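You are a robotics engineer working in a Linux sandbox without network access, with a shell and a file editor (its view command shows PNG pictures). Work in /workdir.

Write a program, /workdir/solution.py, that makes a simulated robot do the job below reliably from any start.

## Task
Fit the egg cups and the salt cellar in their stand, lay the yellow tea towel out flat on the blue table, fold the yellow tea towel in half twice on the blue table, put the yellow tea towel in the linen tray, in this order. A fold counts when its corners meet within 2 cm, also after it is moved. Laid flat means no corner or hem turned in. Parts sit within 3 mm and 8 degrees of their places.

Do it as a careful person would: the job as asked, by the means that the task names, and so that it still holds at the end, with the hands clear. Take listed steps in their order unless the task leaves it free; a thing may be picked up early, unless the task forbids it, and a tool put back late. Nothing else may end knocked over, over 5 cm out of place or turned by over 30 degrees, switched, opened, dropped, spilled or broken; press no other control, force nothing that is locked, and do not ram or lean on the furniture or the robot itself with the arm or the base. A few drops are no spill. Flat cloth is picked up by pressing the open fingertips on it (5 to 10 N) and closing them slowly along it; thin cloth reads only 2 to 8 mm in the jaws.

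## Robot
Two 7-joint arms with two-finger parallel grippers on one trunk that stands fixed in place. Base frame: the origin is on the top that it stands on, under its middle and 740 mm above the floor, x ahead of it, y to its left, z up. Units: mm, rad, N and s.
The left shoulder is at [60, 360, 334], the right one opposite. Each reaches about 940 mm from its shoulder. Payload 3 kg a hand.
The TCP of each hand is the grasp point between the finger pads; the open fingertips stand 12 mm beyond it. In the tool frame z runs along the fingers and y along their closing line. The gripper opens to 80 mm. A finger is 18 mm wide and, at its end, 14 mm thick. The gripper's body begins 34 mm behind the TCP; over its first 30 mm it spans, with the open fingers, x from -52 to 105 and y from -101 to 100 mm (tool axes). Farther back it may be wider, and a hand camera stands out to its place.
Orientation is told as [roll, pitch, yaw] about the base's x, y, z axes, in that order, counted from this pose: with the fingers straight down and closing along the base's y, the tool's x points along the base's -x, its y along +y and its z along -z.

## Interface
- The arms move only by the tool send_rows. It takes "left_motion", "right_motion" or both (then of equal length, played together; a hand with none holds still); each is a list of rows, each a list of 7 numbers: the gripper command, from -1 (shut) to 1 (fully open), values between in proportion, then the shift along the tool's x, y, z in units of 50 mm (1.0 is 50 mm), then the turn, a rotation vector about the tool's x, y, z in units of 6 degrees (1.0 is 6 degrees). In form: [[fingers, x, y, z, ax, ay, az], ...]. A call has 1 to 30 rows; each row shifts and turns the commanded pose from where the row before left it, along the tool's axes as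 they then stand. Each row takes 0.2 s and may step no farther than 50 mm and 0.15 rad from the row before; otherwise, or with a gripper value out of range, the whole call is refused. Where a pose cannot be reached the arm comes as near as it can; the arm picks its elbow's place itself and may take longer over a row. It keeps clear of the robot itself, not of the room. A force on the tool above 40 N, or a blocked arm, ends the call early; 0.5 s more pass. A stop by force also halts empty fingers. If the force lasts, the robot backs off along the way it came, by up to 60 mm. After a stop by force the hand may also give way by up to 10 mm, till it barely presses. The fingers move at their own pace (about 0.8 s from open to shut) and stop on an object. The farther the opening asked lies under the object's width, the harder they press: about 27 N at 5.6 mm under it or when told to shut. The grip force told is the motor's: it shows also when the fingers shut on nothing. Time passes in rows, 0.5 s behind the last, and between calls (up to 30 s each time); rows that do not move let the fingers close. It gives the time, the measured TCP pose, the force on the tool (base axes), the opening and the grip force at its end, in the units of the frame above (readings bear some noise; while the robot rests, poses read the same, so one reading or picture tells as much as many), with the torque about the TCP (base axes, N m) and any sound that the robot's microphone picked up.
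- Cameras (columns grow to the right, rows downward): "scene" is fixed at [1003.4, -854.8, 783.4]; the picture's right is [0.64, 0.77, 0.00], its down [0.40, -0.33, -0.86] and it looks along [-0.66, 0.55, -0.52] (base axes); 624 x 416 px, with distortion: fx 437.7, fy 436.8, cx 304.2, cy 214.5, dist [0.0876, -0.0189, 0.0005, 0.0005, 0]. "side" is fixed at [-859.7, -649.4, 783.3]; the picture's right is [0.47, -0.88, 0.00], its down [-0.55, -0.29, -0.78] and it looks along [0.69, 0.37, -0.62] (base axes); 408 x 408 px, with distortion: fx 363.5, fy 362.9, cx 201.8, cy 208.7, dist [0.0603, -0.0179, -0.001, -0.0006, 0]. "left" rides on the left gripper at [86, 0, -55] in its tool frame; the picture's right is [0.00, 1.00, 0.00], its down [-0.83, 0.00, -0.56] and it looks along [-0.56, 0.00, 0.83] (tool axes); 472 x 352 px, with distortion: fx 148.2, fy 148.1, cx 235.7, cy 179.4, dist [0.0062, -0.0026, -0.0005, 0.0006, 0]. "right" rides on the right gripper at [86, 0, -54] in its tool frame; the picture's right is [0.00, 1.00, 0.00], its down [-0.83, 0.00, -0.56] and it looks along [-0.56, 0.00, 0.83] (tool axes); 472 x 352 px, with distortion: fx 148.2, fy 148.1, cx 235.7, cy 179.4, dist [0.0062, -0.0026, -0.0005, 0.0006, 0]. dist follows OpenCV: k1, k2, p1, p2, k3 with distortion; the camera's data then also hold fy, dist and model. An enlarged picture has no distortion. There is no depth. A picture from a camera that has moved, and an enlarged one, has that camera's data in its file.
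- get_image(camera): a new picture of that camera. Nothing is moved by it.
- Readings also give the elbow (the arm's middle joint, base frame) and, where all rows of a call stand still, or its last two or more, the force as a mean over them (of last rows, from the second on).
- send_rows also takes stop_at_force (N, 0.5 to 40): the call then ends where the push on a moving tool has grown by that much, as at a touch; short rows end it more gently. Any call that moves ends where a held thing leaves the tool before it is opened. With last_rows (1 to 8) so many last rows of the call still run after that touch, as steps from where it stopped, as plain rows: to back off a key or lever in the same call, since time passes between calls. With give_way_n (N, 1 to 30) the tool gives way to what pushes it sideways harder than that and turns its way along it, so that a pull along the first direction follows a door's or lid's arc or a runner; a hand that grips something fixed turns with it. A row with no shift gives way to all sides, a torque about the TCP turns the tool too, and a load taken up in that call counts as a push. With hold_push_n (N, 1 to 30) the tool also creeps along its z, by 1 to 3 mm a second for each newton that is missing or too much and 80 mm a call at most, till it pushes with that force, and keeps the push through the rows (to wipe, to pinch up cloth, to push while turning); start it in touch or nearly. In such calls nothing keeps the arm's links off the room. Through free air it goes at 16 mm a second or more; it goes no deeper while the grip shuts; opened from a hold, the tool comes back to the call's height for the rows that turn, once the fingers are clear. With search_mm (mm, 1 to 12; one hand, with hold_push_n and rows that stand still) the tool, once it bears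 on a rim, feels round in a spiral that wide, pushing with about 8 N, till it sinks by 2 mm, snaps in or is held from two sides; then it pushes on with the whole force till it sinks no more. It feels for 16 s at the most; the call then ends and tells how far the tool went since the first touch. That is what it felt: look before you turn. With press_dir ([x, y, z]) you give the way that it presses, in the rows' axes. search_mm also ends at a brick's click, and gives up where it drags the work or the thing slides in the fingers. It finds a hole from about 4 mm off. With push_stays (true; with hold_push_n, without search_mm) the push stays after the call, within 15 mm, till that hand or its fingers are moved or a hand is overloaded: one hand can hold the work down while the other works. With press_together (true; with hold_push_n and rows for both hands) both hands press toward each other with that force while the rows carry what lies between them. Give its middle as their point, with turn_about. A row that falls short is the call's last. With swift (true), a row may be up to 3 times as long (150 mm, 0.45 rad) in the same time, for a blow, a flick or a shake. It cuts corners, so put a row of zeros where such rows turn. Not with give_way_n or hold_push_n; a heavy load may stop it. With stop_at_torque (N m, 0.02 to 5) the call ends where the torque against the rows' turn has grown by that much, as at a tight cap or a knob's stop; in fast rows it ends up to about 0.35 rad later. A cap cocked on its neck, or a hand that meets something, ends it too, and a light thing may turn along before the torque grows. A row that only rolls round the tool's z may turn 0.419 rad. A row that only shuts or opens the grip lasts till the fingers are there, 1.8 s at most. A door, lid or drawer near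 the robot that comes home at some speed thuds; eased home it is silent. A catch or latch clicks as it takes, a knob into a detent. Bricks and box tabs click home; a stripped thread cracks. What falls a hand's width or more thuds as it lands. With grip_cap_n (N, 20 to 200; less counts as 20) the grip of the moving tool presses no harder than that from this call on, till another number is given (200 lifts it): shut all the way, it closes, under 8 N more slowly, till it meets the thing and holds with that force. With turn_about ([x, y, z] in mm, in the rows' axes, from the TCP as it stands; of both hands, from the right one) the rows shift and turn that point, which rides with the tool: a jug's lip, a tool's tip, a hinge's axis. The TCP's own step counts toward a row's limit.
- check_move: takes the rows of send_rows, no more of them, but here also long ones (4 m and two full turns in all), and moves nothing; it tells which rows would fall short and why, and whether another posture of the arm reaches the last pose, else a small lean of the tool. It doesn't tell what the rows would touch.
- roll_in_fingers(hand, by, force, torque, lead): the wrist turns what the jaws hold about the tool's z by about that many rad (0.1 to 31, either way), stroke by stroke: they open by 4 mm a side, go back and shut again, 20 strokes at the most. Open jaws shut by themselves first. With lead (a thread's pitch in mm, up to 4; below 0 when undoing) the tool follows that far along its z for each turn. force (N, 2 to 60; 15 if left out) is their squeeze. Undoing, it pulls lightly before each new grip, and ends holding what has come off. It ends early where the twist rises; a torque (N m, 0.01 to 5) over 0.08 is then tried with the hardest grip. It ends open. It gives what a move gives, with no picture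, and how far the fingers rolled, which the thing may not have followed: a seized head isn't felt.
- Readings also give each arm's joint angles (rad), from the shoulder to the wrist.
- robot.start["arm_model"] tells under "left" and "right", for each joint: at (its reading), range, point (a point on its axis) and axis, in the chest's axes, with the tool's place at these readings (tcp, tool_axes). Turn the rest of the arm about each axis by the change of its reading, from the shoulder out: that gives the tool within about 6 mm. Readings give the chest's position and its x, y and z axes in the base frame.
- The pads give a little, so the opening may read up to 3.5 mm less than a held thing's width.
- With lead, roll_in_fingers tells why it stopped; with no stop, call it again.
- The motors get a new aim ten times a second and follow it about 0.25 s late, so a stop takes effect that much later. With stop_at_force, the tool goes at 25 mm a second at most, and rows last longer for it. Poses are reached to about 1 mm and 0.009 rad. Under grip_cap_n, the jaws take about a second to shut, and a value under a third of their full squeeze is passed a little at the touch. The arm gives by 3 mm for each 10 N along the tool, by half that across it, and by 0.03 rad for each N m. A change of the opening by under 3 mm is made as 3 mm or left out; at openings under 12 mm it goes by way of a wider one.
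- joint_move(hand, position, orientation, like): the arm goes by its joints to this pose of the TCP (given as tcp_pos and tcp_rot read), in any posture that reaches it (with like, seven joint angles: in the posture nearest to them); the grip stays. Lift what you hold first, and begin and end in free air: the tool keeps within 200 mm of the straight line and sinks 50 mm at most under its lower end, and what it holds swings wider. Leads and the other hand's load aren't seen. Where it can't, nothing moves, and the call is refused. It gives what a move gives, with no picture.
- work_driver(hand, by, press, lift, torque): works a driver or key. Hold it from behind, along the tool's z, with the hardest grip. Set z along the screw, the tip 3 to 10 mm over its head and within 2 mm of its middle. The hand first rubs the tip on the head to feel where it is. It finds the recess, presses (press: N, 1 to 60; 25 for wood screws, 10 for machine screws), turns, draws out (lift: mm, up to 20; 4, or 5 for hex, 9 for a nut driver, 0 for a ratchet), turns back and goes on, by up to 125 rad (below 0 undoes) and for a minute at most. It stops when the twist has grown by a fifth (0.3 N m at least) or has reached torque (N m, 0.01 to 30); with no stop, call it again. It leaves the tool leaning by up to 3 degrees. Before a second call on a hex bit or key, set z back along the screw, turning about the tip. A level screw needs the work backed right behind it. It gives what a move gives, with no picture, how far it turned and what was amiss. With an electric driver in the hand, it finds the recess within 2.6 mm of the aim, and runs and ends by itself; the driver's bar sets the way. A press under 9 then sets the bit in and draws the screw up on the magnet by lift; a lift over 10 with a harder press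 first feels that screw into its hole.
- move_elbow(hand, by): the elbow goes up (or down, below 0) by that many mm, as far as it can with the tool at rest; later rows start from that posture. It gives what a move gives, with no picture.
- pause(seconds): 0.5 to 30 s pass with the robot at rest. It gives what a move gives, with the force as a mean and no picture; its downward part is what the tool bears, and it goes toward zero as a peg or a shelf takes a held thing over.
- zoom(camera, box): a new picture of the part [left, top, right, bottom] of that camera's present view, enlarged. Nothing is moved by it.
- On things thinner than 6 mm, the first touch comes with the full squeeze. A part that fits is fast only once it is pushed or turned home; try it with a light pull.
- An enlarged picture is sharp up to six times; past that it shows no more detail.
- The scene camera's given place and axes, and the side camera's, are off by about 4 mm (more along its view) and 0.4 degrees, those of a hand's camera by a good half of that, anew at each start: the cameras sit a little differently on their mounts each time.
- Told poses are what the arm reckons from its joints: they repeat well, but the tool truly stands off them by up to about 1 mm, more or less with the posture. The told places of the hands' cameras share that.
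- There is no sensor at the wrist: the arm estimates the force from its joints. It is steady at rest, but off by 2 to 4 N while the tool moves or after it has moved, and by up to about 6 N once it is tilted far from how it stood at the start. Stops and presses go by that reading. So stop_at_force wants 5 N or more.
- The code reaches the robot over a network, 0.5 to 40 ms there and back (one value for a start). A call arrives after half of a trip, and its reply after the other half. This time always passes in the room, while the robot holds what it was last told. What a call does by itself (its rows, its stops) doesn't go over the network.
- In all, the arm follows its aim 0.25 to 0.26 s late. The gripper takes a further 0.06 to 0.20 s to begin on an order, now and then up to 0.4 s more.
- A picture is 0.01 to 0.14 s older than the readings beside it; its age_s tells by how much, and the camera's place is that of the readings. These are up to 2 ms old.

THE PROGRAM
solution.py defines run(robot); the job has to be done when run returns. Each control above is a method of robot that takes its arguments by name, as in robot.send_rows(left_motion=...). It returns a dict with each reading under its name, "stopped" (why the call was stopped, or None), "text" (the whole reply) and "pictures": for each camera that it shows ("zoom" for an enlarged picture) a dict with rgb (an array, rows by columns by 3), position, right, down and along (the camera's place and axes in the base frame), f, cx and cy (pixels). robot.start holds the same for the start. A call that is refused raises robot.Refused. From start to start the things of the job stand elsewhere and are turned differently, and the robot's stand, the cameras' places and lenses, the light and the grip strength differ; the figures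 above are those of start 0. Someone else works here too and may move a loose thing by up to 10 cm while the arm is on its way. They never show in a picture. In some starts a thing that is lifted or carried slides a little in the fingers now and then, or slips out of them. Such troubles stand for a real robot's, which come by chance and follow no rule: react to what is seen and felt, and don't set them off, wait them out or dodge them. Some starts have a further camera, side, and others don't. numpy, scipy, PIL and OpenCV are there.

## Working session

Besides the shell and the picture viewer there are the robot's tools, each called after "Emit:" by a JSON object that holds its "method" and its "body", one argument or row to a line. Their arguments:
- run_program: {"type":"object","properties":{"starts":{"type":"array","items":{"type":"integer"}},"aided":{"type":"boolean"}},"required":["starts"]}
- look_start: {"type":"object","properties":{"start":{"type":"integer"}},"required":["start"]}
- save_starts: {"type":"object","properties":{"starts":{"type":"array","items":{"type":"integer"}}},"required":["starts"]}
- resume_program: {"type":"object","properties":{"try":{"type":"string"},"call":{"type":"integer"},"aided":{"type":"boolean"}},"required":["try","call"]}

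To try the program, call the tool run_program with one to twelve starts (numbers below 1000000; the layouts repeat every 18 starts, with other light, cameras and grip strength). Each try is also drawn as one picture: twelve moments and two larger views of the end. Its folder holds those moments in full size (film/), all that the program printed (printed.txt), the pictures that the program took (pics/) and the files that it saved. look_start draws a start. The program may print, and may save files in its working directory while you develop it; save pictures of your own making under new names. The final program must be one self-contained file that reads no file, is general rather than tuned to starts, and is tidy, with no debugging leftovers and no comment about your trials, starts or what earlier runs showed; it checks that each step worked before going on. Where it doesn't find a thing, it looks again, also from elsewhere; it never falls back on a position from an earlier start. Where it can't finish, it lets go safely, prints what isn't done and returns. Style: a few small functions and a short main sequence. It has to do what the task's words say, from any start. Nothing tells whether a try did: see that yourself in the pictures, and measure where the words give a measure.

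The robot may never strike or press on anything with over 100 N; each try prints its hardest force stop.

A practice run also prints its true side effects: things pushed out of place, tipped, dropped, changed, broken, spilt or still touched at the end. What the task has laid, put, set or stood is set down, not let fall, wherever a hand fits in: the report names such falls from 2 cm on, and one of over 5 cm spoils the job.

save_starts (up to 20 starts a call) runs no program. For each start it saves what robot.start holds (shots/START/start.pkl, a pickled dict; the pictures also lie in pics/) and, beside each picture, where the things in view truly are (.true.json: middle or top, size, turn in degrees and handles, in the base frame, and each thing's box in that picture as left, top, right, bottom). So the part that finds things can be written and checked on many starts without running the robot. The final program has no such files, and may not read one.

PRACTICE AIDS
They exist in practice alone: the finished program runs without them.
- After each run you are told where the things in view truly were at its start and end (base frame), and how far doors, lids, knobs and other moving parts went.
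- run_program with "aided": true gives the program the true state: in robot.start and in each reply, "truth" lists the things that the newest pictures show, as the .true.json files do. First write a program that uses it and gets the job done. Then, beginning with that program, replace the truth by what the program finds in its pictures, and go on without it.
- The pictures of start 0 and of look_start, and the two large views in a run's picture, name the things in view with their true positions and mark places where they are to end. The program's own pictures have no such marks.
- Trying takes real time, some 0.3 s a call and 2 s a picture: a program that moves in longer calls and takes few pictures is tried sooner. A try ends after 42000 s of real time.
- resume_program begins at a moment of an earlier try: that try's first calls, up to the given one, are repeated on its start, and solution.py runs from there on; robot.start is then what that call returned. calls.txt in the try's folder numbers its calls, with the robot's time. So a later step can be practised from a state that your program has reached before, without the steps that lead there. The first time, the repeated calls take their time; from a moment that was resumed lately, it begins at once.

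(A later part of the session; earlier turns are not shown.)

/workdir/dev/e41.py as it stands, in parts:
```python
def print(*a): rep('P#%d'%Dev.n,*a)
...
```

Emit:
{"method": "run_program", "body": {
  "starts": [301,302,303,304,305,306,307,308,309,310,311,315]
}}

```text
start 301: the program ran to its end; ended at 907 s after 566 calls; force stops 1, the hardest at 56 N; side effects: none; picture: runs/101_start301/film.png
truly, at the start (base frame, mm): egg cup stand middle [510.0, -509.0, 8.0], turned -167.0 degrees; banded egg cup middle [175.0, -594.0, 26.0], turned 159.0 degrees; banded egg cup middle [462.0, -260.0, 26.0], turned 62.0 degrees; banded egg cup middle [235.0, -393.0, 26.0], turned 125.0 degrees; banded egg cup middle [363.0, -316.0, 26.0], turned 142.0 degrees; blue salt cellar middle [332.0, -459.0, 35.0], turned -106.0 degrees; yellow tea towel middle [178.0, -908.0, 21.0], its own corners [[310.0, -830.0, 1.0], [237.0, -905.0, 1.0], [114.0, -849.0, 3.0], [222.0, -1005.0, 12.0]], 21% lying open; blue table top [210.0, -100.0, 0.0], turned -90.0 degrees; linen tray inside top [366.0, 241.0, 5.0], turned -113.0 degrees; plastic plant pot middle [-85.0, -910.0, 60.0], turned -90.0 degrees; succulent middle [-85.0, -570.0, 53.0], turned 160.0 degrees
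truly, at the end (base frame, mm): egg cup stand middle [509.0, -508.0, 8.0], turned -167.0 degrees; banded egg cup middle [558.0, -537.0, 34.0], turned 74.0 degrees; banded egg cup middle [478.0, -556.0, 34.0], turned 45.0 degrees; banded egg cup middle [537.0, -460.0, 34.0], turned -116.0 degrees; banded egg cup middle [460.0, -479.0, 34.0], turned -8.0 degrees; blue salt cellar middle [509.0, -509.0, 43.0], turned -30.0 degrees; yellow tea towel middle [352.0, 246.0, 8.0], its own corners [[205.0, 225.0, 11.0], [207.0, 222.0, 6.0], [207.0, 218.0, 7.0], [203.0, 217.0, 9.0]], 26% lying open; blue table top [210.0, -100.0, 0.0], turned -90.0 degrees; linen tray inside top [357.0, 249.0, 5.0], turned -114.0 degrees; linen tray middle [357.0, 249.0, 15.0], turned 66.0 degrees
Looking again, because the part is not in the fingers

start 302: the program ran to its end; ended at 872 s after 537 calls; force stops 1, the hardest at 50 N; side effects: none; picture: runs/101_start302/film.png
truly, at the start (base frame, mm): egg cup stand middle [163.0, -253.0, 8.0], turned -125.0 degrees; banded egg cup middle [288.0, -32.0, 26.0], turned -55.0 degrees; banded egg cup middle [89.0, -93.0, 26.0], turned -158.0 degrees; banded egg cup middle [394.0, -46.0, 26.0], turned 6.0 degrees; banded egg cup middle [182.0, -29.0, 26.0], turned 96.0 degrees; blue salt cellar middle [267.0, -172.0, 35.0], turned -117.0 degrees; yellow tea towel middle [-315.0, -339.0, 22.0], its own corners [[-151.0, -333.0, 1.0], [-260.0, -350.0, 1.0], [-354.0, -285.0, 61.0], [-396.0, -459.0, 1.0]], 27% lying open; blue table top [290.0, 205.0, 0.0], turned -135.0 degrees; linen tray inside top [599.0, 414.0, 5.0], turned -135.0 degrees
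truly, at the end (base frame, mm): egg cup stand middle [186.0, -221.0, 8.0], turned -121.0 degrees; banded egg cup middle [172.0, -165.0, 34.0], turned -41.0 degrees; banded egg cup middle [131.0, -234.0, 34.0], turned -83.0 degrees; banded egg cup middle [241.0, -207.0, 34.0], turned -39.0 degrees; banded egg cup middle [201.0, -275.0, 34.0], turned -173.0 degrees; blue salt cellar middle [186.0, -220.0, 43.0], turned -13.0 degrees; yellow tea towel middle [608.0, 409.0, 8.0], its own corners [[460.0, 442.0, 6.0], [473.0, 435.0, 22.0], [462.0, 438.0, 12.0], [462.0, 440.0, 11.0]], 26% lying open; blue table top [290.0, 205.0, 0.0], turned -135.0 degrees; linen tray inside top [601.0, 419.0, 5.0], turned -135.0 degrees; linen tray middle [601.0, 419.0, 15.0], turned 45.0 degrees

start 303: the program ran to its end; ended at 1195 s after 681 calls; force stops 0; side effects: none; picture: runs/101_start303/film.png
truly, at the start (base frame, mm): egg cup stand middle [229.0, -333.0, 8.0], turned -137.0 degrees; banded egg cup middle [286.0, -151.0, 26.0], turned -118.0 degrees; banded egg cup middle [176.0, -215.0, 26.0], turned -69.0 degrees; banded egg cup middle [39.0, -206.0, 26.0], turned -26.0 degrees; banded egg cup middle [118.0, -86.0, 26.0], turned 120.0 degrees; blue salt cellar middle [236.0, -97.0, 35.0], turned -122.0 degrees; yellow tea towel middle [-356.0, -396.0, 19.0], its own corners [[-192.0, -381.0, 1.0], [-316.0, -413.0, 1.0], [-401.0, -326.0, 28.0], [-402.0, -518.0, 1.0]], 25% lying open; blue table top [290.0, 134.0, 0.0], turned -135.0 degrees; linen tray inside top [634.0, 391.0, 5.0], turned -118.0 degrees
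truly, at the end (base frame, mm): egg cup stand middle [270.0, -322.0, 8.0], turned -136.0 degrees; banded egg cup middle [268.0, -378.0, 34.0], turned 64.0 degrees; banded egg cup middle [213.0, -320.0, 34.0], turned -25.0 degrees; banded egg cup middle [271.0, -265.0, 34.0], turned -101.0 degrees; banded egg cup middle [326.0, -324.0, 34.0], turned 67.0 degrees; blue salt cellar middle [269.0, -322.0, 43.0], turned 133.0 degrees; yellow tea towel middle [624.0, 403.0, 9.0], its own corners [[479.0, 392.0, 9.0], [476.0, 388.0, 13.0], [477.0, 395.0, 13.0], [479.0, 393.0, 7.0]], 26% lying open; blue table top [290.0, 134.0, 0.0], turned -135.0 degrees; linen tray inside top [634.0, 405.0, 5.0], turned -119.0 degrees; linen tray middle [634.0, 405.0, 15.0], turned 61.0 degrees
Looking again, because the part is not in the fingers
Beginning again with the towel, because a corner stands up from the second fold

start 304: the program ran to its end; ended at 1467 s after 868 calls; force stops 0; side effects: none; picture: runs/101_start304/film.png
truly, at the start (base frame, mm): egg cup stand middle [461.0, -503.0, 8.0], turned 31.0 degrees; banded egg cup middle [311.0, -471.0, 26.0], turned 83.0 degrees; banded egg cup middle [411.0, -274.0, 26.0], turned 111.0 degrees; banded egg cup middle [423.0, -354.0, 26.0], turned 3.0 degrees; banded egg cup middle [283.0, -612.0, 26.0], turned -121.0 degrees; blue salt cellar middle [233.0, -483.0, 35.0], turned 138.0 degrees; yellow tea towel middle [137.0, -923.0, 20.0], its own corners [[226.0, -788.0, 1.0], [184.0, -901.0, 1.0], [105.0, -944.0, 56.0], [217.0, -1034.0, 1.0]], 24% lying open; blue table top [210.0, -100.0, 0.0], turned -90.0 degrees; linen tray inside top [308.0, 264.0, 5.0], turned -93.0 degrees; plastic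 plant pot middle [-85.0, -910.0, 60.0], turned -90.0 degrees; succulent middle [-85.0, -570.0, 53.0], turned 160.0 degrees
truly, at the end (base frame, mm): egg cup stand middle [461.0, -503.0, 8.0], turned 31.0 degrees; banded egg cup middle [406.0, -488.0, 34.0], turned 22.0 degrees; banded egg cup middle [447.0, -559.0, 34.0], turned 22.0 degrees; banded egg cup middle [474.0, -447.0, 34.0], turned 33.0 degrees; banded egg cup middle [517.0, -517.0, 34.0], turned -63.0 degrees; blue salt cellar middle [461.0, -503.0, 43.0], turned -132.0 degrees; yellow tea towel middle [311.0, 275.0, 8.0], its own corners [[184.0, 200.0, 12.0], [179.0, 199.0, 7.0], [179.0, 202.0, 6.0], [188.0, 208.0, 20.0]], 26% lying open; blue table top [210.0, -100.0, 0.0], turned -90.0 degrees; linen tray inside top [311.0, 275.0, 5.0], turned -93.0 degrees; linen tray middle [311.0, 275.0, 15.0], turned 87.0 degrees
Looking again, because the fingers met something on their way to an egg cup
Beginning again with the towel, because the folds have not held
Beginning again with the towel, because the towel hangs twisted

start 305: the program ran to its end; ended at 2364 s after 1438 calls; force stops 3, the hardest at 50 N; side effects: none; picture: runs/101_start305/film.png
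truly, at the start (base frame, mm): egg cup stand middle [476.0, -464.0, 8.0], turned -90.0 degrees; banded egg cup middle [506.0, -339.0, 26.0], turned -14.0 degrees; banded egg cup middle [367.0, -621.0, 26.0], turned 52.0 degrees; banded egg cup middle [314.0, -390.0, 26.0], turned -150.0 degrees; banded egg cup middle [307.0, -513.0, 26.0], turned 140.0 degrees; blue salt cellar middle [437.0, -288.0, 35.0], turned 122.0 degrees; yellow tea towel middle [177.0, -988.0, 21.0], its own corners [[272.0, -851.0, 1.0], [219.0, -975.0, 1.0], [109.0, -975.0, 14.0], [237.0, -988.0, 6.0]], 19% lying open; blue table top [210.0, -100.0, 0.0], turned -90.0 degrees; linen tray inside top [372.0, 280.0, 5.0], turned -65.0 degrees; linen tray middle [372.0, 280.0, 15.0], turned 115.0 degrees
truly, at the end (base frame, mm): egg cup stand middle [476.0, -464.0, 8.0], turned -90.0 degrees; banded egg cup middle [516.0, -505.0, 34.0], turned -41.0 degrees; banded egg cup middle [517.0, -425.0, 34.0], turned 36.0 degrees; banded egg cup middle [436.0, -504.0, 34.0], turned -106.0 degrees; banded egg cup middle [435.0, -424.0, 34.0], turned -160.0 degrees; blue salt cellar middle [477.0, -464.0, 43.0], turned -61.0 degrees; yellow tea towel middle [339.0, 287.0, 9.0], its own corners [[262.0, 159.0, 7.0], [267.0, 158.0, 8.0], [266.0, 163.0, 11.0], [261.0, 161.0, 6.0]], 26% lying open; blue table top [210.0, -100.0, 0.0], turned -90.0 degrees; linen tray inside top [351.0, 281.0, 5.0], turned -64.0 degrees; linen tray middle [351.0, 281.0, 15.0], turned 116.0 degrees
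Looking again, because the part is not in the fingers
Beginning again with the towel, because the towel slipped out of the fingers
Beginning again with the towel, because the towel hangs twisted
Beginning again with the towel, because the folds have not held

start 306: the program ran to its end; ended at 1023 s after 567 calls; force stops 2, the hardest at 67 N; side effects: none; picture: runs/101_start306/film.png
truly, at the start (base frame, mm): egg cup stand middle [225.0, -326.0, 8.0], turned -30.0 degrees; banded egg cup middle [159.0, -10.0, 26.0], turned -59.0 degrees; banded egg cup middle [192.0, -157.0, 26.0], turned -21.0 degrees; banded egg cup middle [43.0, -106.0, 26.0], turned 57.0 degrees; banded egg cup middle [66.0, -198.0, 26.0], turned 20.0 degrees; blue salt cellar middle [386.0, -87.0, 35.0], turned 143.0 degrees; yellow tea towel middle [-385.0, -485.0, 20.0], its own corners [[-231.0, -452.0, 1.0], [-343.0, -502.0, 1.0], [-403.0, -473.0, 42.0], [-399.0, -640.0, 1.0]], 25% lying open; blue table top [290.0, 134.0, 0.0], turned -135.0 degrees; linen tray inside top [587.0, 361.0, 5.0], turned -141.0 degrees
truly, at the end (base frame, mm): egg cup stand middle [265.0, -322.0, 8.0], turned -31.0 degrees; banded egg cup middle [280.0, -376.0, 34.0], turned -10.0 degrees; banded egg cup middle [211.0, -337.0, 34.0], turned 70.0 degrees; banded egg cup middle [319.0, -307.0, 34.0], turned -57.0 degrees; banded egg cup middle [252.0, -267.0, 34.0], turned -38.0 degrees; blue salt cellar middle [265.0, -322.0, 43.0], turned 114.0 degrees; yellow tea towel middle [592.0, 378.0, 8.0], its own corners [[453.0, 425.0, 12.0], [456.0, 426.0, 6.0], [450.0, 426.0, 8.0], [450.0, 428.0, 9.0]], 26% lying open; blue table top [290.0, 134.0, 0.0], turned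 -135.0 degrees; linen tray inside top [592.0, 370.0, 5.0], turned -141.0 degrees; linen tray middle [592.0, 370.0, 15.0], turned 39.0 degrees
Looking again, because an egg cup does not go into its hole
Looking again, because the part is not in the fingers
Looking again, because the part is not in the fingers

start 307: the program ran to its end; ended at 744 s after 439 calls; force stops 0; side effects: none; picture: runs/101_start307/film.png
truly, at the start (base frame, mm): egg cup stand middle [152.0, -247.0, 8.0], turned 134.0 degrees; banded egg cup middle [134.0, -64.0, 26.0], turned 173.0 degrees; banded egg cup middle [257.0, -70.0, 26.0], turned 146.0 degrees; banded egg cup middle [-112.0, -57.0, 26.0], turned 88.0 degrees; banded egg cup middle [199.0, -130.0, 26.0], turned -33.0 degrees; blue salt cellar middle [321.0, -13.0, 35.0], turned 46.0 degrees; yellow tea towel middle [-373.0, -388.0, 23.0], its own corners [[-220.0, -369.0, 1.0], [-332.0, -409.0, 1.0], [-423.0, -331.0, 35.0], [-418.0, -529.0, 1.0]], 22% lying open; blue table top [290.0, 205.0, 0.0], turned -135.0 degrees; linen tray inside top [610.0, 409.0, 5.0], turned -145.0 degrees
truly, at the end (base frame, mm): egg cup stand middle [189.0, -230.0, 8.0], turned 139.0 degrees; banded egg cup middle [193.0, -286.0, 34.0], turned -143.0 degrees; banded egg cup middle [132.0, -234.0, 34.0], turned -110.0 degrees; banded egg cup middle [186.0, -173.0, 34.0], turned -62.0 degrees; banded egg cup middle [245.0, -226.0, 34.0], turned -108.0 degrees; blue salt cellar middle [189.0, -229.0, 43.0], turned 91.0 degrees; yellow tea towel middle [604.0, 414.0, 8.0], its own corners [[466.0, 472.0, 6.0], [472.0, 471.0, 11.0], [466.0, 464.0, 9.0], [465.0, 470.0, 7.0]], 26% lying open; blue table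 top [290.0, 205.0, 0.0], turned -135.0 degrees; linen tray inside top [608.0, 419.0, 5.0], turned -146.0 degrees; linen tray middle [608.0, 419.0, 15.0], turned 34.0 degrees

start 308: the program ran to its end; ended at 618 s after 396 calls; force stops 1, the hardest at 46 N; side effects: none; picture: runs/101_start308/film.png
truly, at the start (base frame, mm): egg cup stand middle [474.0, -502.0, 8.0], turned 95.0 degrees; banded egg cup middle [326.0, -532.0, 26.0], turned 41.0 degrees; banded egg cup middle [531.0, -319.0, 26.0], turned 13.0 degrees; banded egg cup middle [199.0, -373.0, 26.0], turned -37.0 degrees; banded egg cup middle [390.0, -382.0, 26.0], turned -21.0 degrees; blue salt cellar middle [168.0, -447.0, 35.0], turned 1.0 degrees; yellow tea towel middle [144.0, -906.0, 22.0], its own corners [[250.0, -788.0, 1.0], [199.0, -888.0, 1.0], [-10.0, -908.0, 1.0], [239.0, -1020.0, 1.0]], 25% lying open; blue table top [210.0, -100.0, 0.0], turned -90.0 degrees; linen tray inside top [361.0, 365.0, 5.0], turned -89.0 degrees; plastic plant pot middle [-85.0, -910.0, 60.0], turned -90.0 degrees; succulent middle [-85.0, -570.0, 53.0], turned 160.0 degrees
truly, at the end (base frame, mm): egg cup stand middle [474.0, -502.0, 8.0], turned 95.0 degrees; banded egg cup middle [437.0, -545.0, 34.0], turned 40.0 degrees; banded egg cup middle [509.0, -459.0, 34.0], turned -18.0 degrees; banded egg cup middle [516.0, -539.0, 34.0], turned -67.0 degrees; banded egg cup middle [430.0, -465.0, 34.0], turned -21.0 degrees; blue salt cellar middle [474.0, -502.0, 43.0], turned 61.0 degrees; yellow tea towel middle [353.0, 374.0, 8.0], its own corners [[231.0, 296.0, 13.0], [228.0, 297.0, 6.0], [227.0, 288.0, 7.0], [230.0, 289.0, 9.0]], 26% lying open; blue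 table top [210.0, -100.0, 0.0], turned -90.0 degrees; linen tray inside top [353.0, 373.0, 5.0], turned -89.0 degrees; linen tray middle [353.0, 373.0, 15.0], turned 91.0 degrees

start 309: the program ran to its end; ended at 725 s after 449 calls; force stops 2, the hardest at 54 N; side effects: none; picture: runs/101_start309/film.png
truly, at the start (base frame, mm): egg cup stand middle [196.0, -264.0, 8.0], turned -122.0 degrees; banded egg cup middle [80.0, -86.0, 26.0], turned -86.0 degrees; banded egg cup middle [395.0, -122.0, 26.0], turned -156.0 degrees; banded egg cup middle [12.0, -182.0, 26.0], turned -101.0 degrees; banded egg cup middle [59.0, 126.0, 26.0], turned -52.0 degrees; blue salt cellar middle [435.0, -20.0, 35.0], turned 14.0 degrees; yellow tea towel middle [-367.0, -291.0, 21.0], its own corners [[-206.0, -278.0, 1.0], [-303.0, -321.0, 1.0], [-397.0, -253.0, 31.0], [-420.0, -398.0, 1.0]], 22% lying open; blue table top [290.0, 205.0, 0.0], turned -135.0 degrees; linen tray inside top [590.0, 429.0, 5.0], turned -141.0 degrees
truly, at the end (base frame, mm): egg cup stand middle [225.0, -236.0, 8.0], turned -122.0 degrees; banded egg cup middle [170.0, -248.0, 34.0], turned -11.0 degrees; banded egg cup middle [237.0, -291.0, 34.0], turned 98.0 degrees; banded egg cup middle [212.0, -179.0, 34.0], turned -56.0 degrees; banded egg cup middle [280.0, -224.0, 34.0], turned 24.0 degrees; blue salt cellar middle [226.0, -235.0, 43.0], turned -61.0 degrees; yellow tea towel middle [589.0, 432.0, 8.0], its own corners [[447.0, 490.0, 6.0], [458.0, 481.0, 11.0], [448.0, 474.0, 9.0], [448.0, 485.0, 9.0]], 27% lying open; blue table top [290.0, 205.0, 0.0], turned -135.0 degrees; linen tray inside top [589.0, 434.0, 5.0], turned -140.0 degrees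; linen tray middle [589.0, 434.0, 15.0], turned 40.0 degrees

start 310: the program ran to its end; ended at 707 s after 465 calls; force stops 2, the hardest at 51 N; side effects: none; picture: runs/101_start310/film.png
truly, at the start (base frame, mm): egg cup stand middle [448.0, -540.0, 8.0], turned 171.0 degrees; banded egg cup middle [360.0, -305.0, 26.0], turned 86.0 degrees; banded egg cup middle [415.0, -403.0, 26.0], turned -15.0 degrees; banded egg cup middle [208.0, -534.0, 26.0], turned -10.0 degrees; banded egg cup middle [297.0, -440.0, 26.0], turned 79.0 degrees; blue salt cellar middle [549.0, -406.0, 35.0], turned -147.0 degrees; yellow tea towel middle [132.0, -913.0, 24.0], its own corners [[234.0, -806.0, 1.0], [176.0, -894.0, 1.0], [94.0, -921.0, 41.0], [207.0, -1033.0, 1.0]], 21% lying open; linen tray inside top [362.0, 209.0, 5.0], turned -102.0 degrees
truly, at the end (base frame, mm): egg cup stand middle [448.0, -540.0, 8.0], turned 171.0 degrees; banded egg cup middle [482.0, -586.0, 34.0], turned -124.0 degrees; banded egg cup middle [414.0, -493.0, 34.0], turned -15.0 degrees; banded egg cup middle [494.0, -506.0, 34.0], turned -70.0 degrees; banded egg cup middle [402.0, -573.0, 34.0], turned -56.0 degrees; blue salt cellar middle [447.0, -540.0, 43.0], turned -132.0 degrees; yellow tea towel middle [359.0, 214.0, 8.0], its own corners [[224.0, 163.0, 13.0], [222.0, 162.0, 6.0], [219.0, 157.0, 8.0], [224.0, 155.0, 11.0]], 26% lying open; blue table top [210.0, -100.0, 0.0], turned -90.0 degrees; linen tray inside top [358.0, 214.0, 5.0], turned -103.0 degrees; linen tray middle [358.0, 214.0, 15.0], turned 77.0 degrees

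start 311: the program ran to its end; ended at 1360 s after 768 calls; force stops 1, the hardest at 55 N; side effects: none; picture: runs/101_start311/film.png
truly, at the start (base frame, mm): egg cup stand middle [236.0, -296.0, 8.0], turned -54.0 degrees; banded egg cup middle [-79.0, -190.0, 26.0], turned 78.0 degrees; banded egg cup middle [120.0, -208.0, 26.0], turned -65.0 degrees; banded egg cup middle [291.0, -156.0, 26.0], turned 69.0 degrees; banded egg cup middle [9.0, -153.0, 26.0], turned 153.0 degrees; blue salt cellar middle [151.0, 100.0, 35.0], turned -172.0 degrees; yellow tea towel middle [-337.0, -369.0, 19.0], its own corners [[-174.0, -391.0, 1.0], [-298.0, -404.0, 1.0], [-361.0, -320.0, 13.0], [-448.0, -516.0, 1.0]], 27% lying open; blue table top [290.0, 134.0, 0.0], turned -135.0 degrees; linen tray inside top [637.0, 301.0, 5.0], turned -150.0 degrees
truly, at the end (base frame, mm): egg cup stand middle [254.0, -288.0, 8.0], turned -54.0 degrees; banded egg cup middle [309.0, -297.0, 34.0], turned 94.0 degrees; banded egg cup middle [244.0, -345.0, 34.0], turned -141.0 degrees; banded egg cup middle [199.0, -279.0, 34.0], turned 143.0 degrees; banded egg cup middle [262.0, -232.0, 34.0], turned 153.0 degrees; blue salt cellar middle [253.0, -288.0, 43.0], turned 143.0 degrees; yellow tea towel middle [645.0, 309.0, 9.0], its own corners [[514.0, 381.0, 8.0], [521.0, 371.0, 16.0], [509.0, 370.0, 12.0], [507.0, 376.0, 9.0]], 26% lying open; blue table top [290.0, 134.0, 0.0], turned -135.0 degrees; linen tray inside top [637.0, 309.0, 5.0], turned -150.0 degrees; linen tray middle [637.0, 309.0, 15.0], turned 30.0 degrees
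Beginning again with the towel, because the folds have not held

start 315: the program ran to its end; ended at 1303 s after 735 calls; force stops 2, the hardest at 64 N; side effects: none; picture: runs/101_start315/film.png
truly, at the start (base frame, mm): egg cup stand middle [226.0, -262.0, 8.0], turned 65.0 degrees; banded egg cup middle [-103.0, -71.0, 26.0], turned -86.0 degrees; banded egg cup middle [-5.0, -174.0, 26.0], turned -15.0 degrees; banded egg cup middle [138.0, -152.0, 26.0], turned 92.0 degrees; banded egg cup middle [101.0, 13.0, 26.0], turned 77.0 degrees; blue salt cellar middle [296.0, -56.0, 35.0], turned -157.0 degrees; yellow tea towel middle [-413.0, -345.0, 20.0], its own corners [[-268.0, -322.0, 1.0], [-377.0, -367.0, 2.0], [-463.0, -297.0, 53.0], [-428.0, -497.0, 1.0]], 23% lying open; blue table top [290.0, 205.0, 0.0], turned -135.0 degrees; linen tray inside top [723.0, 412.0, 5.0], turned -130.0 degrees
truly, at the end (base frame, mm): egg cup stand middle [242.0, -250.0, 8.0], turned 66.0 degrees; banded egg cup middle [295.0, -230.0, 34.0], turned -31.0 degrees; banded egg cup middle [261.0, -303.0, 34.0], turned -59.0 degrees; banded egg cup middle [189.0, -271.0, 34.0], turned 152.0 degrees; banded egg cup middle [223.0, -197.0, 34.0], turned 17.0 degrees; blue salt cellar middle [242.0, -251.0, 43.0], turned -142.0 degrees; yellow tea towel middle [725.0, 419.0, 9.0], its own corners [[578.0, 439.0, 6.0], [583.0, 438.0, 17.0], [581.0, 435.0, 16.0], [577.0, 434.0, 10.0]], 26% lying open; blue table top [290.0, 205.0, 0.0], turned -135.0 degrees; linen tray inside top [724.0, 419.0, 5.0], turned -130.0 degrees; linen tray middle [724.0, 419.0, 15.0], turned 50.0 degrees
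Beginning again with the towel, because the folds have not held
```

```bash
cd /workdir/dev; cat > t138.py <<'EOF'
import numpy as np
D={301:([[205,225,11],[207,222,6],[207,218,7],[203,217,9]],(509,-508,-167),[[558,-537],[478,-556],[537,-460],[460,-479],[509,-509]]),
302:([[460,442,6],[473,435,22],[462,438,12],[462,440,11]],(186,-221,-121),[[172,-165],[131,-234],[241,-207],[201,-275],[186,-220]]),
303:([[479,392,9],[476,388,13],[477,395,13],[479,393,7]],(270,-322,-136),[[268,-378],[213,-320],[271,-265],[326,-324],[269,-322]]),
304:([[184,200,12],[179,199,7],[179,202,6],[188,208,20]],(461,-503,31),[[406,-488],[447,-559],[474,-447],[517,-517],[461,-503]]),
305:([[262,159,7],[267,158,8],[266,163,11],[261,161,6]],(476,-464,-90),[[516,-505],[517,-425],[436,-504],[435,-424],[477,-464]]),
306:([[453,425,12],[456,426,6],[450,426,8],[450,428,9]],(265,-322,-31),[[280,-376],[211,-337],[319,-307],[252,-267],[265,-322]]),
307:([[466,472,6],[472,471,11],[466,464,9],[465,470,7]],(189,-230,139),[[193,-286],[132,-234],[186,-173],[245,-226],[189,-229]]),
308:([[231,296,13],[228,297,6],[227,288,7],[230,289,9]],(474,-502,95),[[437,-545],[509,-459],[516,-539],[430,-465],[474,-502]]),
309:([[447,490,6],[458,481,11],[448,474,9],[448,485,9]],(225,-236,-122),[[170,-248],[237,-291],[212,-179],[280,-224],[226,-235]]),
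310:([[224,163,13],[222,162,6],[219,157,8],[224,155,11]],(448,-540,171),[[482,-586],[414,-493],[494,-506],[402,-573],[447,-540]]),
311:([[514,381,8],[521,371,16],[509,370,12],[507,376,9]],(254,-288,-54),[[309,-297],[244,-345],[199,-279],[262,-232],[253,-288]]),
315:([[578,439,6],[583,438,17],[581,435,16],[577,434,10]],(242,-250,66),[[295,-230],[261,-303],[189,-271],[223,-197],[242,-251]])}
for s,(c,(x,y,a),P) in D.items():
    c=np.array(c,float); d=c[:,None]-c; H=x+1j*y+np.array([40+40j,40-40j,-40+40j,-40-40j,0])*np.exp(1j*np.radians(a))
    print(s,'G3 %.1f G2 %.1f'%(np.linalg.norm(d,axis=-1).max(),np.linalg.norm(d[...,:2],axis=-1).max()),'parts %.1f'%max(abs(H-(p[0]+1j*p[1])).min() for p in P))
EOF
python3 t138.py; cat t112.py t113.py t114.py; diff ../solution.py solution_101.py && echo same
```

```text
301 G3 8.5 G2 8.2 parts 2.0
302 G3 21.8 G2 14.8 parts 1.6
303 G3 8.4 G2 7.1 parts 1.2
304 G3 18.2 G2 12.7 parts 1.3
305 G3 7.3 G2 6.7 parts 1.4
306 G3 7.0 G2 6.3 parts 1.6
307 G3 9.4 G2 9.2 parts 1.1
308 G3 10.8 G2 9.1 parts 1.5
309 G3 16.3 G2 16.0 parts 1.9
310 G3 9.3 G2 8.0 parts 1.4
311 G3 16.4 G2 14.9 parts 1.6
315 G3 12.1 G2 7.2 parts 1.3
import sys,glob,json,os,numpy as np,cv2
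def frame(s):
    l=s%18
    if l in(2,4,6,8,11,13,16,17): return np.array([210.,-100]),0.
    return (np.array([290.,134]) if l in(0,5,7,15) else np.array([290.,205])),-np.pi/4
def cam(f):
    j=json.load(open(f[:-4]+'.json')); j=j.get('camera',j) if isinstance(j.get('camera'),dict) else j; return j
def top(fs,s,lo,hi,step,z=3.):
    c,a=frame(s); ax=np.array([[np.cos(a),np.sin(a)],[-np.sin(a),np.cos(a)]])
    g=np.dstack(np.meshgrid(np.arange(hi[0],lo[0],-step),np.arange(hi[1],lo[1],-step),indexing='ij')); P=np.dstack([c+g@ax,np.full(g.shape[:2],z)])
    tot=0;W=1e-12
    for f in fs:
        j=cam(f); im=cv2.imread(f); d=P-j['position']; zz=d@j['along']; u=j['f']*(d@j['right'])/zz+j['cx']; v=j['f']*(d@j['down'])/zz+j['cy']
        ok=(u>=0)&(u<im.shape[1]-1)&(v>=0)&(v<im.shape[0]-1)&(zz>0); w=ok*(-d[...,2]/np.linalg.norm(d,axis=-1))**30
        tot=tot+w[...,None]*cv2.remap(im,u.astype('f4'),v.astype('f4'),cv2.INTER_CUBIC); W=W+w
    return (tot/W[...,None]).astype('u1')
def pairs(d):
    fs=sorted(glob.glob(d+'/pics/*_zoom.png'),key=lambda f:int(os.path.basename(f).split('_')[0])); n=[int(os.path.basename(f).split('_')[0]) for f in fs]
    return [(fs[i],fs[i+1]) for i in range(len(fs)-1) if n[i+1]==n[i]+1 and cam(fs[i])['position'][2]<450 and np.linalg.norm(np.subtract(cam(fs[i])['position'],cam(fs[i+1])['position']))>80],fs
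if __name__=='__main__':
    rows=[]
    for s in map(int,sys.argv[2:]):
        P,fs=pairs('../runs/%s_start%d'%(sys.argv[1],s))
        r=np.hstack([top(P[-4],s,(-30,-200),(420,400),1.25)]+[top(p,s,(-30,-190),(420,290),1.25) for p in P[-3:-2]]+[top(P[-2],s,(-30,-60),(420,290),1.25)])
        cv2.putText(r,str(s),(5,20),0,.6,(0,0,255),2); rows.append(r)
    cv2.imwrite('v.png',np.vstack(rows))
from t112 import *
def area(p,s):
    im=top(p,s,(-30,-200),(374,380),4.).astype(float); return ((im[...,2]>im[...,0]*1.35)&(im[...,1]>im[...,0]*1.25)).mean()
rows=[]
for s in map(int,sys.argv[2:]):
    P,fs=pairs('../runs/%s_start%d'%(sys.argv[1],s)); P=P[-9:]; A=np.array([area(p,s) for p in P]); A/=A.max()
    f=np.where(A>.8)[0][-1]; two=[k for k in range(f+2,len(P)) if A[k]<.36][0]
    r=np.hstack([top(P[f],s,(-30,-200),(420,400),1.8),top(P[f+1],s,(-30,-220),(420,290),1.8),top(P[two],s,(-30,-60),(420,290),1.8)])
    cv2.putText(r,str(s),(5,20),0,.6,(0,0,255),2); rows.append(r)
if len(rows)%2: rows.append(0*rows[0])
cv2.imwrite('v.png',np.vstack([np.hstack(rows[i:i+2]) for i in range(0,len(rows),2)]))
from t112 import *
import importlib.util
sp=importlib.util.spec_from_file_location('sol','../solution.py'); S=importlib.util.module_from_spec(sp); sys.modules['sol']=S; sp.loader.exec_module(S)
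S.View.hiding=lambda self,st,h: np.zeros(self.size[::-1],'f4')
def view(f): j=cam(f); j['rgb']=cv2.imread(f)[:,:,::-1]; return S.View(j,None)
def num(f): return int(os.path.basename(f).split('_')[0])
tiles=[]
for s in map(int,sys.argv[2:]):
    P,fs=pairs('../runs/%s_start%d'%(sys.argv[1],s)); T=S.Table(*frame(s)); paired={f for p in P for f in p}; last=-9
    for i,f in enumerate(fs):
        j=cam(f); q=T.of(np.array(j['position']))
        if f in paired or not i or fs[i-1] not in paired or abs(j['position'][2]-405)>8 or q[1]>220 or num(f)-num(fs[i-1])<25: continue
        v=view(f); c,a,pl=S.TRAY.fit([v],T.at(S.TRAY_BEHIND[:2]),S.TRAY_BEHIND[2]+T.angle); T.tray=T.of(c),S.wrap(a-T.angle,.7,np.pi)
        try: p=S.towel_in_tray(v,T)
        except S.Trouble: continue
        try: S.check_folds(p); ok='ok'
        except S.Trouble: ok='REDO'
        print(s,num(f),'%.2f'%pl,ok,'m%.1f'%p.misfit(S.TWICE_FOLDED),p.curls.round(1),p.sides.round())
        r=top([f],s,(-125,-75),(135,265),1.1,10.); cv2.putText(r,'%d %s'%(s,ok),(5,20),0,.6,(0,0,255),2); tiles.append(r)
while len(tiles)%5: tiles.append(0*tiles[0])
cv2.imwrite('v.png',np.vstack([np.hstack(tiles[i:i+5]) for i in range(0,len(tiles),5)]))
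same
```

```bash
cd /workdir; cmp solution.py dev/solution_101.py && echo same; python3 -c "import ast;ast.parse(open('solution.py').read());print('ok')"; ls runs | grep '^101' ; ls runs/101_start303; ls runs/101_start303/film; cat dev/t113.py; cat runs/101_start303/printed.txt
```

```text
same
ok
101_start301
101_start302
101_start303
101_start304
101_start305
101_start306
101_start307
101_start308
101_start309
101_start310
101_start311
101_start315
calls.txt
film
film.png
pics
printed.txt
solution.py
00_0s.png
01_42s.png
02_90s.png
03_133s.png
04_197s.png
05_277s.png
06_427s.png
07_587s.png
08_724s.png
09_859s.png
10_1057s.png
11_1195s.png
from t112 import *
def area(p,s):
    im=top(p,s,(-30,-200),(374,380),4.).astype(float); return ((im[...,2]>im[...,0]*1.35)&(im[...,1]>im[...,0]*1.25)).mean()
rows=[]
for s in map(int,sys.argv[2:]):
    P,fs=pairs('../runs/%s_start%d'%(sys.argv[1],s)); P=P[-9:]; A=np.array([area(p,s) for p in P]); A/=A.max()
    f=np.where(A>.8)[0][-1]; two=[k for k in range(f+2,len(P)) if A[k]<.36][0]
    r=np.hstack([top(P[f],s,(-30,-200),(420,400),1.8),top(P[f+1],s,(-30,-220),(420,290),1.8),top(P[two],s,(-30,-60),(420,290),1.8)])
    cv2.putText(r,str(s),(5,20),0,.6,(0,0,255),2); rows.append(r)
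if len(rows)%2: rows.append(0*rows[0])
cv2.imwrite('v.png',np.vstack([np.hstack(rows[i:i+2]) for i in range(0,len(rows),2)]))
Looking again, because the part is not in the fingers
Beginning again with the towel, because a corner stands up from the second fold
```

```bash
cd /workdir/dev; cat t112.py; grep -n "def corner_rise" -A45 ../solution.py | head -90; tail -60 ../runs/101_start303/calls.txt | cut -c1-160; ls ../runs/101_start303/pics | grep png | tail -50
```

```text
import sys,glob,json,os,numpy as np,cv2
def frame(s):
    l=s%18
    if l in(2,4,6,8,11,13,16,17): return np.array([210.,-100]),0.
    return (np.array([290.,134]) if l in(0,5,7,15) else np.array([290.,205])),-np.pi/4
def cam(f):
    j=json.load(open(f[:-4]+'.json')); j=j.get('camera',j) if isinstance(j.get('camera'),dict) else j; return j
def top(fs,s,lo,hi,step,z=3.):
    c,a=frame(s); ax=np.array([[np.cos(a),np.sin(a)],[-np.sin(a),np.cos(a)]])
    g=np.dstack(np.meshgrid(np.arange(hi[0],lo[0],-step),np.arange(hi[1],lo[1],-step),indexing='ij')); P=np.dstack([c+g@ax,np.full(g.shape[:2],z)])
    tot=0;W=1e-12
    for f in fs:
        j=cam(f); im=cv2.imread(f); d=P-j['position']; zz=d@j['along']; u=j['f']*(d@j['right'])/zz+j['cx']; v=j['f']*(d@j['down'])/zz+j['cy']
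        ok=(u>=0)&(u<im.shape[1]-1)&(v>=0)&(v<im.shape[0]-1)&(zz>0); w=ok*(-d[...,2]/np.linalg.norm(d,axis=-1))**30
        tot=tot+w[...,None]*cv2.remap(im,u.astype('f4'),v.astype('f4'),cv2.INTER_CUBIC); W=W+w
    return (tot/W[...,None]).astype('u1')
def pairs(d):
    fs=sorted(glob.glob(d+'/pics/*_zoom.png'),key=lambda f:int(os.path.basename(f).split('_')[0])); n=[int(os.path.basename(f).split('_')[0]) for f in fs]
    return [(fs[i],fs[i+1]) for i in range(len(fs)-1) if n[i+1]==n[i]+1 and cam(fs[i])['position'][2]<450 and np.linalg.norm(np.subtract(cam(fs[i])['position'],cam(fs[i+1])['position']))>80],fs
if __name__=='__main__':
    rows=[]
    for s in map(int,sys.argv[2:]):
        P,fs=pairs('../runs/%s_start%d'%(sys.argv[1],s))
        r=np.hstack([top(P[-4],s,(-30,-200),(420,400),1.25)]+[top(p,s,(-30,-190),(420,290),1.25) for p in P[-3:-2]]+[top(P[-2],s,(-30,-60),(420,290),1.25)])
        cv2.putText(r,str(s),(5,20),0,.6,(0,0,255),2); rows.append(r)
    cv2.imwrite('v.png',np.vstack(rows))
1566:def corner_rise(rig, table, hand, tip, middle, z=3.0):
1567-    """How far a corner of the towel stands above the cloth toward its middle, from two looks with a step between."""
1568-    first, inward = rig.aim[hand], unit(middle - tip) @ table.axes
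1569-    field = square(table.at(tip) + 35 * inward, 65, z)
1570-    views = [look(rig, hand, field)]
1571-    rig.go({hand: [table.pose(hand, table.of(first) + (120, 0), first[2], first[3] - table.angle)]})
1572-    views.append(look(rig, hand, field))
1573-    corner, step = very_tip(views[0], table.at(tip), inward, z), (views[0].position - views[1].position)[:2]
1574-    heights = [parallax(views, corner + depth * inward, z, half, 2) @ step for depth, half in ((2, 7), (26, 14), (70, 25))]
1575-    return (max(heights) - heights[-1]) * views[0].position[2] / (step @ step)
1576-
1577-
1578-def survey(rig, table, hands=HANDS, middle=MIDDLE, spread=215.0):
1579-    """Looks down on the towel from over its two ends."""
1580-    lift(rig, table, hands, 130)
1581-    goals = {h: [table.pose(h, (190, middle + spread * SIDE[h]), 300, -SIDE[h] * np.pi / 2)] for h in hands}
1582-    away = [h for h in hands if length((rig.aim[h] - goals[h][0])[:2]) > 450 or length(rig.aim[h][4:]) > 0.3]
1583-    if 0 < len(away) < len(hands):
1584-        rig.go({OTHER[away[0]]: goals[OTHER[away[0]]]})
1585-    for h in away:
1586-        hover(rig, table, h, table.of(goals[h][0]), 300, -SIDE[h] * np.pi / 2)
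1587-    rig.go(goals)
1588-    straighten(rig, table, hands)
1589-    return towel_on_table(rig, table, hands)
1590-
1591-
1592-def survey_laid(rig, table):
1593-    """Looks down on the towel; when it first lies spread out, the hands' cameras are checked on it."""
1594-    patch = survey(rig, table)
1595-    if patch.area < 0.8 * TOWEL.prod() or all(error.any() for error in rig.camera_error.values()):
1596-        return patch
1597-    check_cameras(rig, table)
1598-    return towel_on_table(rig, table)
1599-
1600-
1601-def towel_in_heap(rig, table):
1602-    """The towel as the right hand sees it beside the table."""
1603-    grid = lattice((-400, -1300), (420, -450), 3.0)
1604-    colour, seen = look(rig, "right").sample(lifted(table.at(grid), 6.0))
1605-    colour = colour - np.median(colour[seen], axis=0) * [0, 1, 1]
1606-    yellow = (seen & (colour[..., 1] > 0.05) & (colour[..., 2] > 0.2)).astype(np.uint8)
1607-    yellow = cv2.morphologyEx(yellow, cv2.MORPH_OPEN, disc(1))
1608-    return Patch(grid, main_part(cv2.morphologyEx(yellow, cv2.MORPH_CLOSE, disc(6)), yellow), colour)
1609-
1610-
1611-# ---------------------------------------------------------------- handling the towel
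617 1071.6 s send_rows
618 1073.1 s send_rows
619 1074.2 s send_rows
620 1080.8 s send_rows
621 1086.5 s send_rows
622 1088.2 s send_rows
623 1089.8 s send_rows
624 1094.8 s joint_move
625 1094.8 s zoom
626 1096.5 s send_rows
627 1103.6 s joint_move
628 1104.4 s send_rows
629 1104.4 s zoom
630 1104.5 s zoom
631 1110.6 s joint_move
632 1113.5 s send_rows
633 1114.7 s send_rows
634 1115.8 s send_rows
635 1117.5 s send_rows
636 1118.9 s send_rows
637 1120.2 s send_rows
638 1121.6 s send_rows
639 1122.9 s send_rows
640 1123.9 s send_rows
641 1126.5 s send_rows
642 1127.3 s send_rows
643 1128.2 s send_rows
644 1134.3 s joint_move
645 1135.2 s send_rows
646 1137.2 s send_rows
647 1139.9 s send_rows
648 1142.4 s send_rows
649 1143.7 s send_rows
650 1145.7 s send_rows
651 1149.8 s send_rows
652 1153.2 s send_rows
653 1157.0 s send_rows
654 1158.1 s send_rows
655 1159.4 s send_rows
656 1160.6 s send_rows
657 1164.8 s joint_move
658 1168.8 s joint_move
659 1170.5 s joint_move
660 1170.5 s zoom
661 1170.6 s zoom
662 1171.9 s send_rows
663 1172.0 s zoom
664 1173.6 s joint_move
665 1173.6 s zoom
666 1178.6 s joint_move
667 1180.2 s send_rows
668 1181.6 s send_rows
669 1183.2 s send_rows
670 1188.5 s send_rows
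671 1189.5 s send_rows
672 1191.0 s send_rows
673 1194.6 s joint_move
674 1194.6 s zoom
675 1195.4 s joint_move
676 1195.5 s zoom
367_zoom.png
385_left.png
386_right.png
395_zoom.png
396_zoom.png
405_zoom.png
406_zoom.png
407_zoom.png
409_zoom.png
432_zoom.png
433_zoom.png
464_zoom.png
465_zoom.png
466_zoom.png
468_zoom.png
475_zoom.png
477_zoom.png
482_zoom.png
483_zoom.png
502_zoom.png
516_zoom.png
517_zoom.png
538_zoom.png
556_zoom.png
557_zoom.png
564_zoom.png
582_left.png
583_right.png
592_zoom.png
593_zoom.png
601_zoom.png
602_zoom.png
603_zoom.png
605_zoom.png
628_zoom.png
629_zoom.png
660_zoom.png
661_zoom.png
662_zoom.png
664_zoom.png
676_zoom.png
686_zoom.png
690_zoom.png
691_zoom.png
723_zoom.png
724_zoom.png
726_zoom.png
729_zoom.png
738_zoom.png
740_zoom.png
```

```bash
cd /workdir/dev; timeout 300 python3 t113.py 101 301 302 303 304 305 306; python3 -c "
import cv2;print(cv2.imread('v.png').shape)"
```

```text
(750, 1626, 3)
```

View /workdir/dev/v.png

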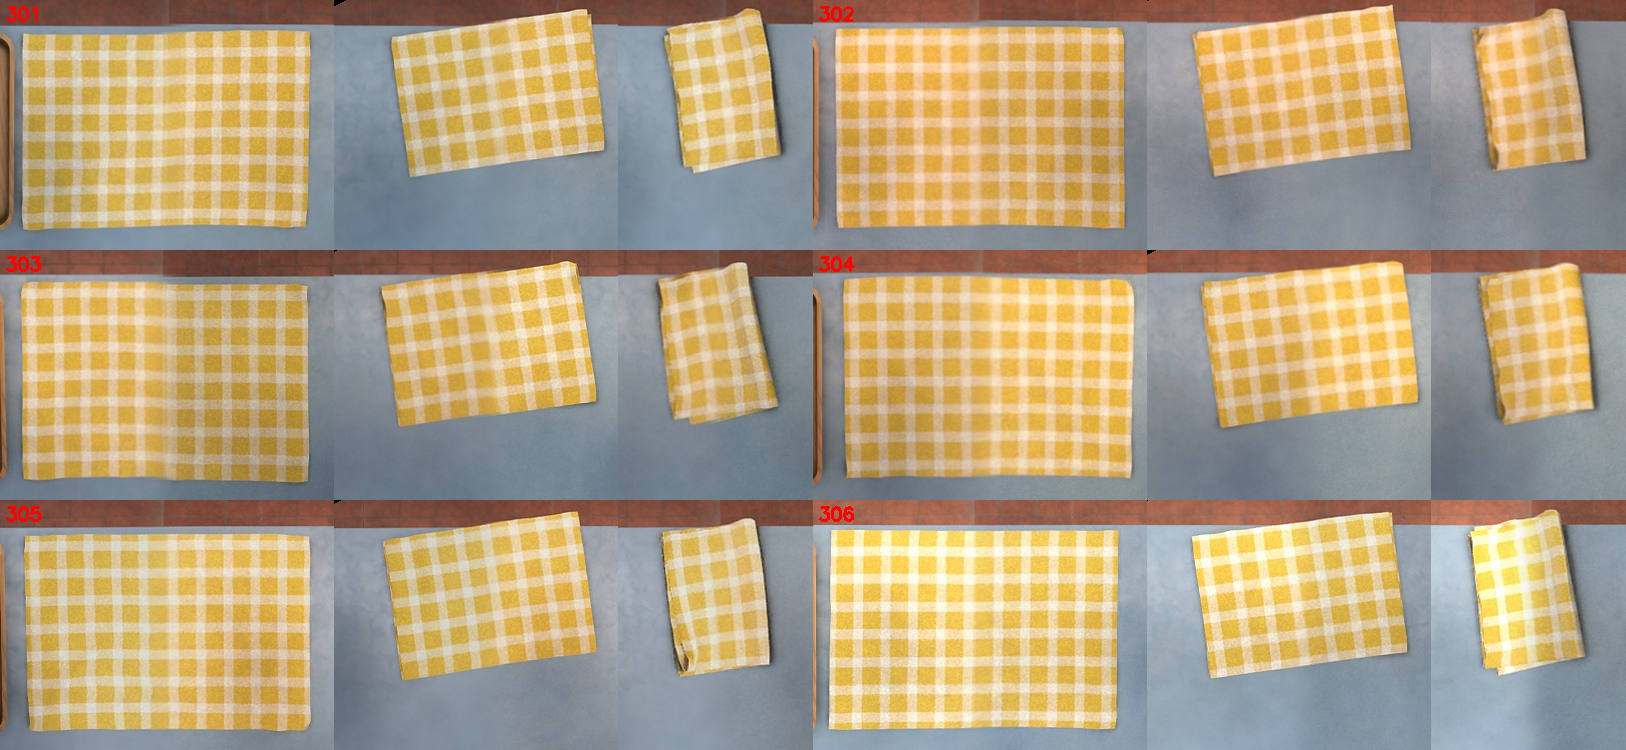

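```bash
cd /workdir/dev; timeout 300 python3 t113.py 101 307 308 309 310 311 315; for s in 301 302 303 304 305 306 307 308 309 310 311 315; do echo "== $s"; cat ../runs/101_start$s/printed.txt; echo; done
```

```text
== 301
Looking again, because the part is not in the fingers

== 302

== 303
Looking again, because the part is not in the fingers
Beginning again with the towel, because a corner stands up from the second fold

== 304
Looking again, because the fingers met something on their way to an egg cup
Beginning again with the towel, because the folds have not held
Beginning again with the towel, because the towel hangs twisted

== 305
Looking again, because the part is not in the fingers
Beginning again with the towel, because the towel slipped out of the fingers
Beginning again with the towel, because the towel hangs twisted
Beginning again with the towel, because the folds have not held

== 306
Looking again, because an egg cup does not go into its hole
Looking again, because the part is not in the fingers
Looking again, because the part is not in the fingers

== 307

== 308

== 309

== 310

== 311
Beginning again with the towel, because the folds have not held

== 315
Beginning again with the towel, because the folds have not held
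```

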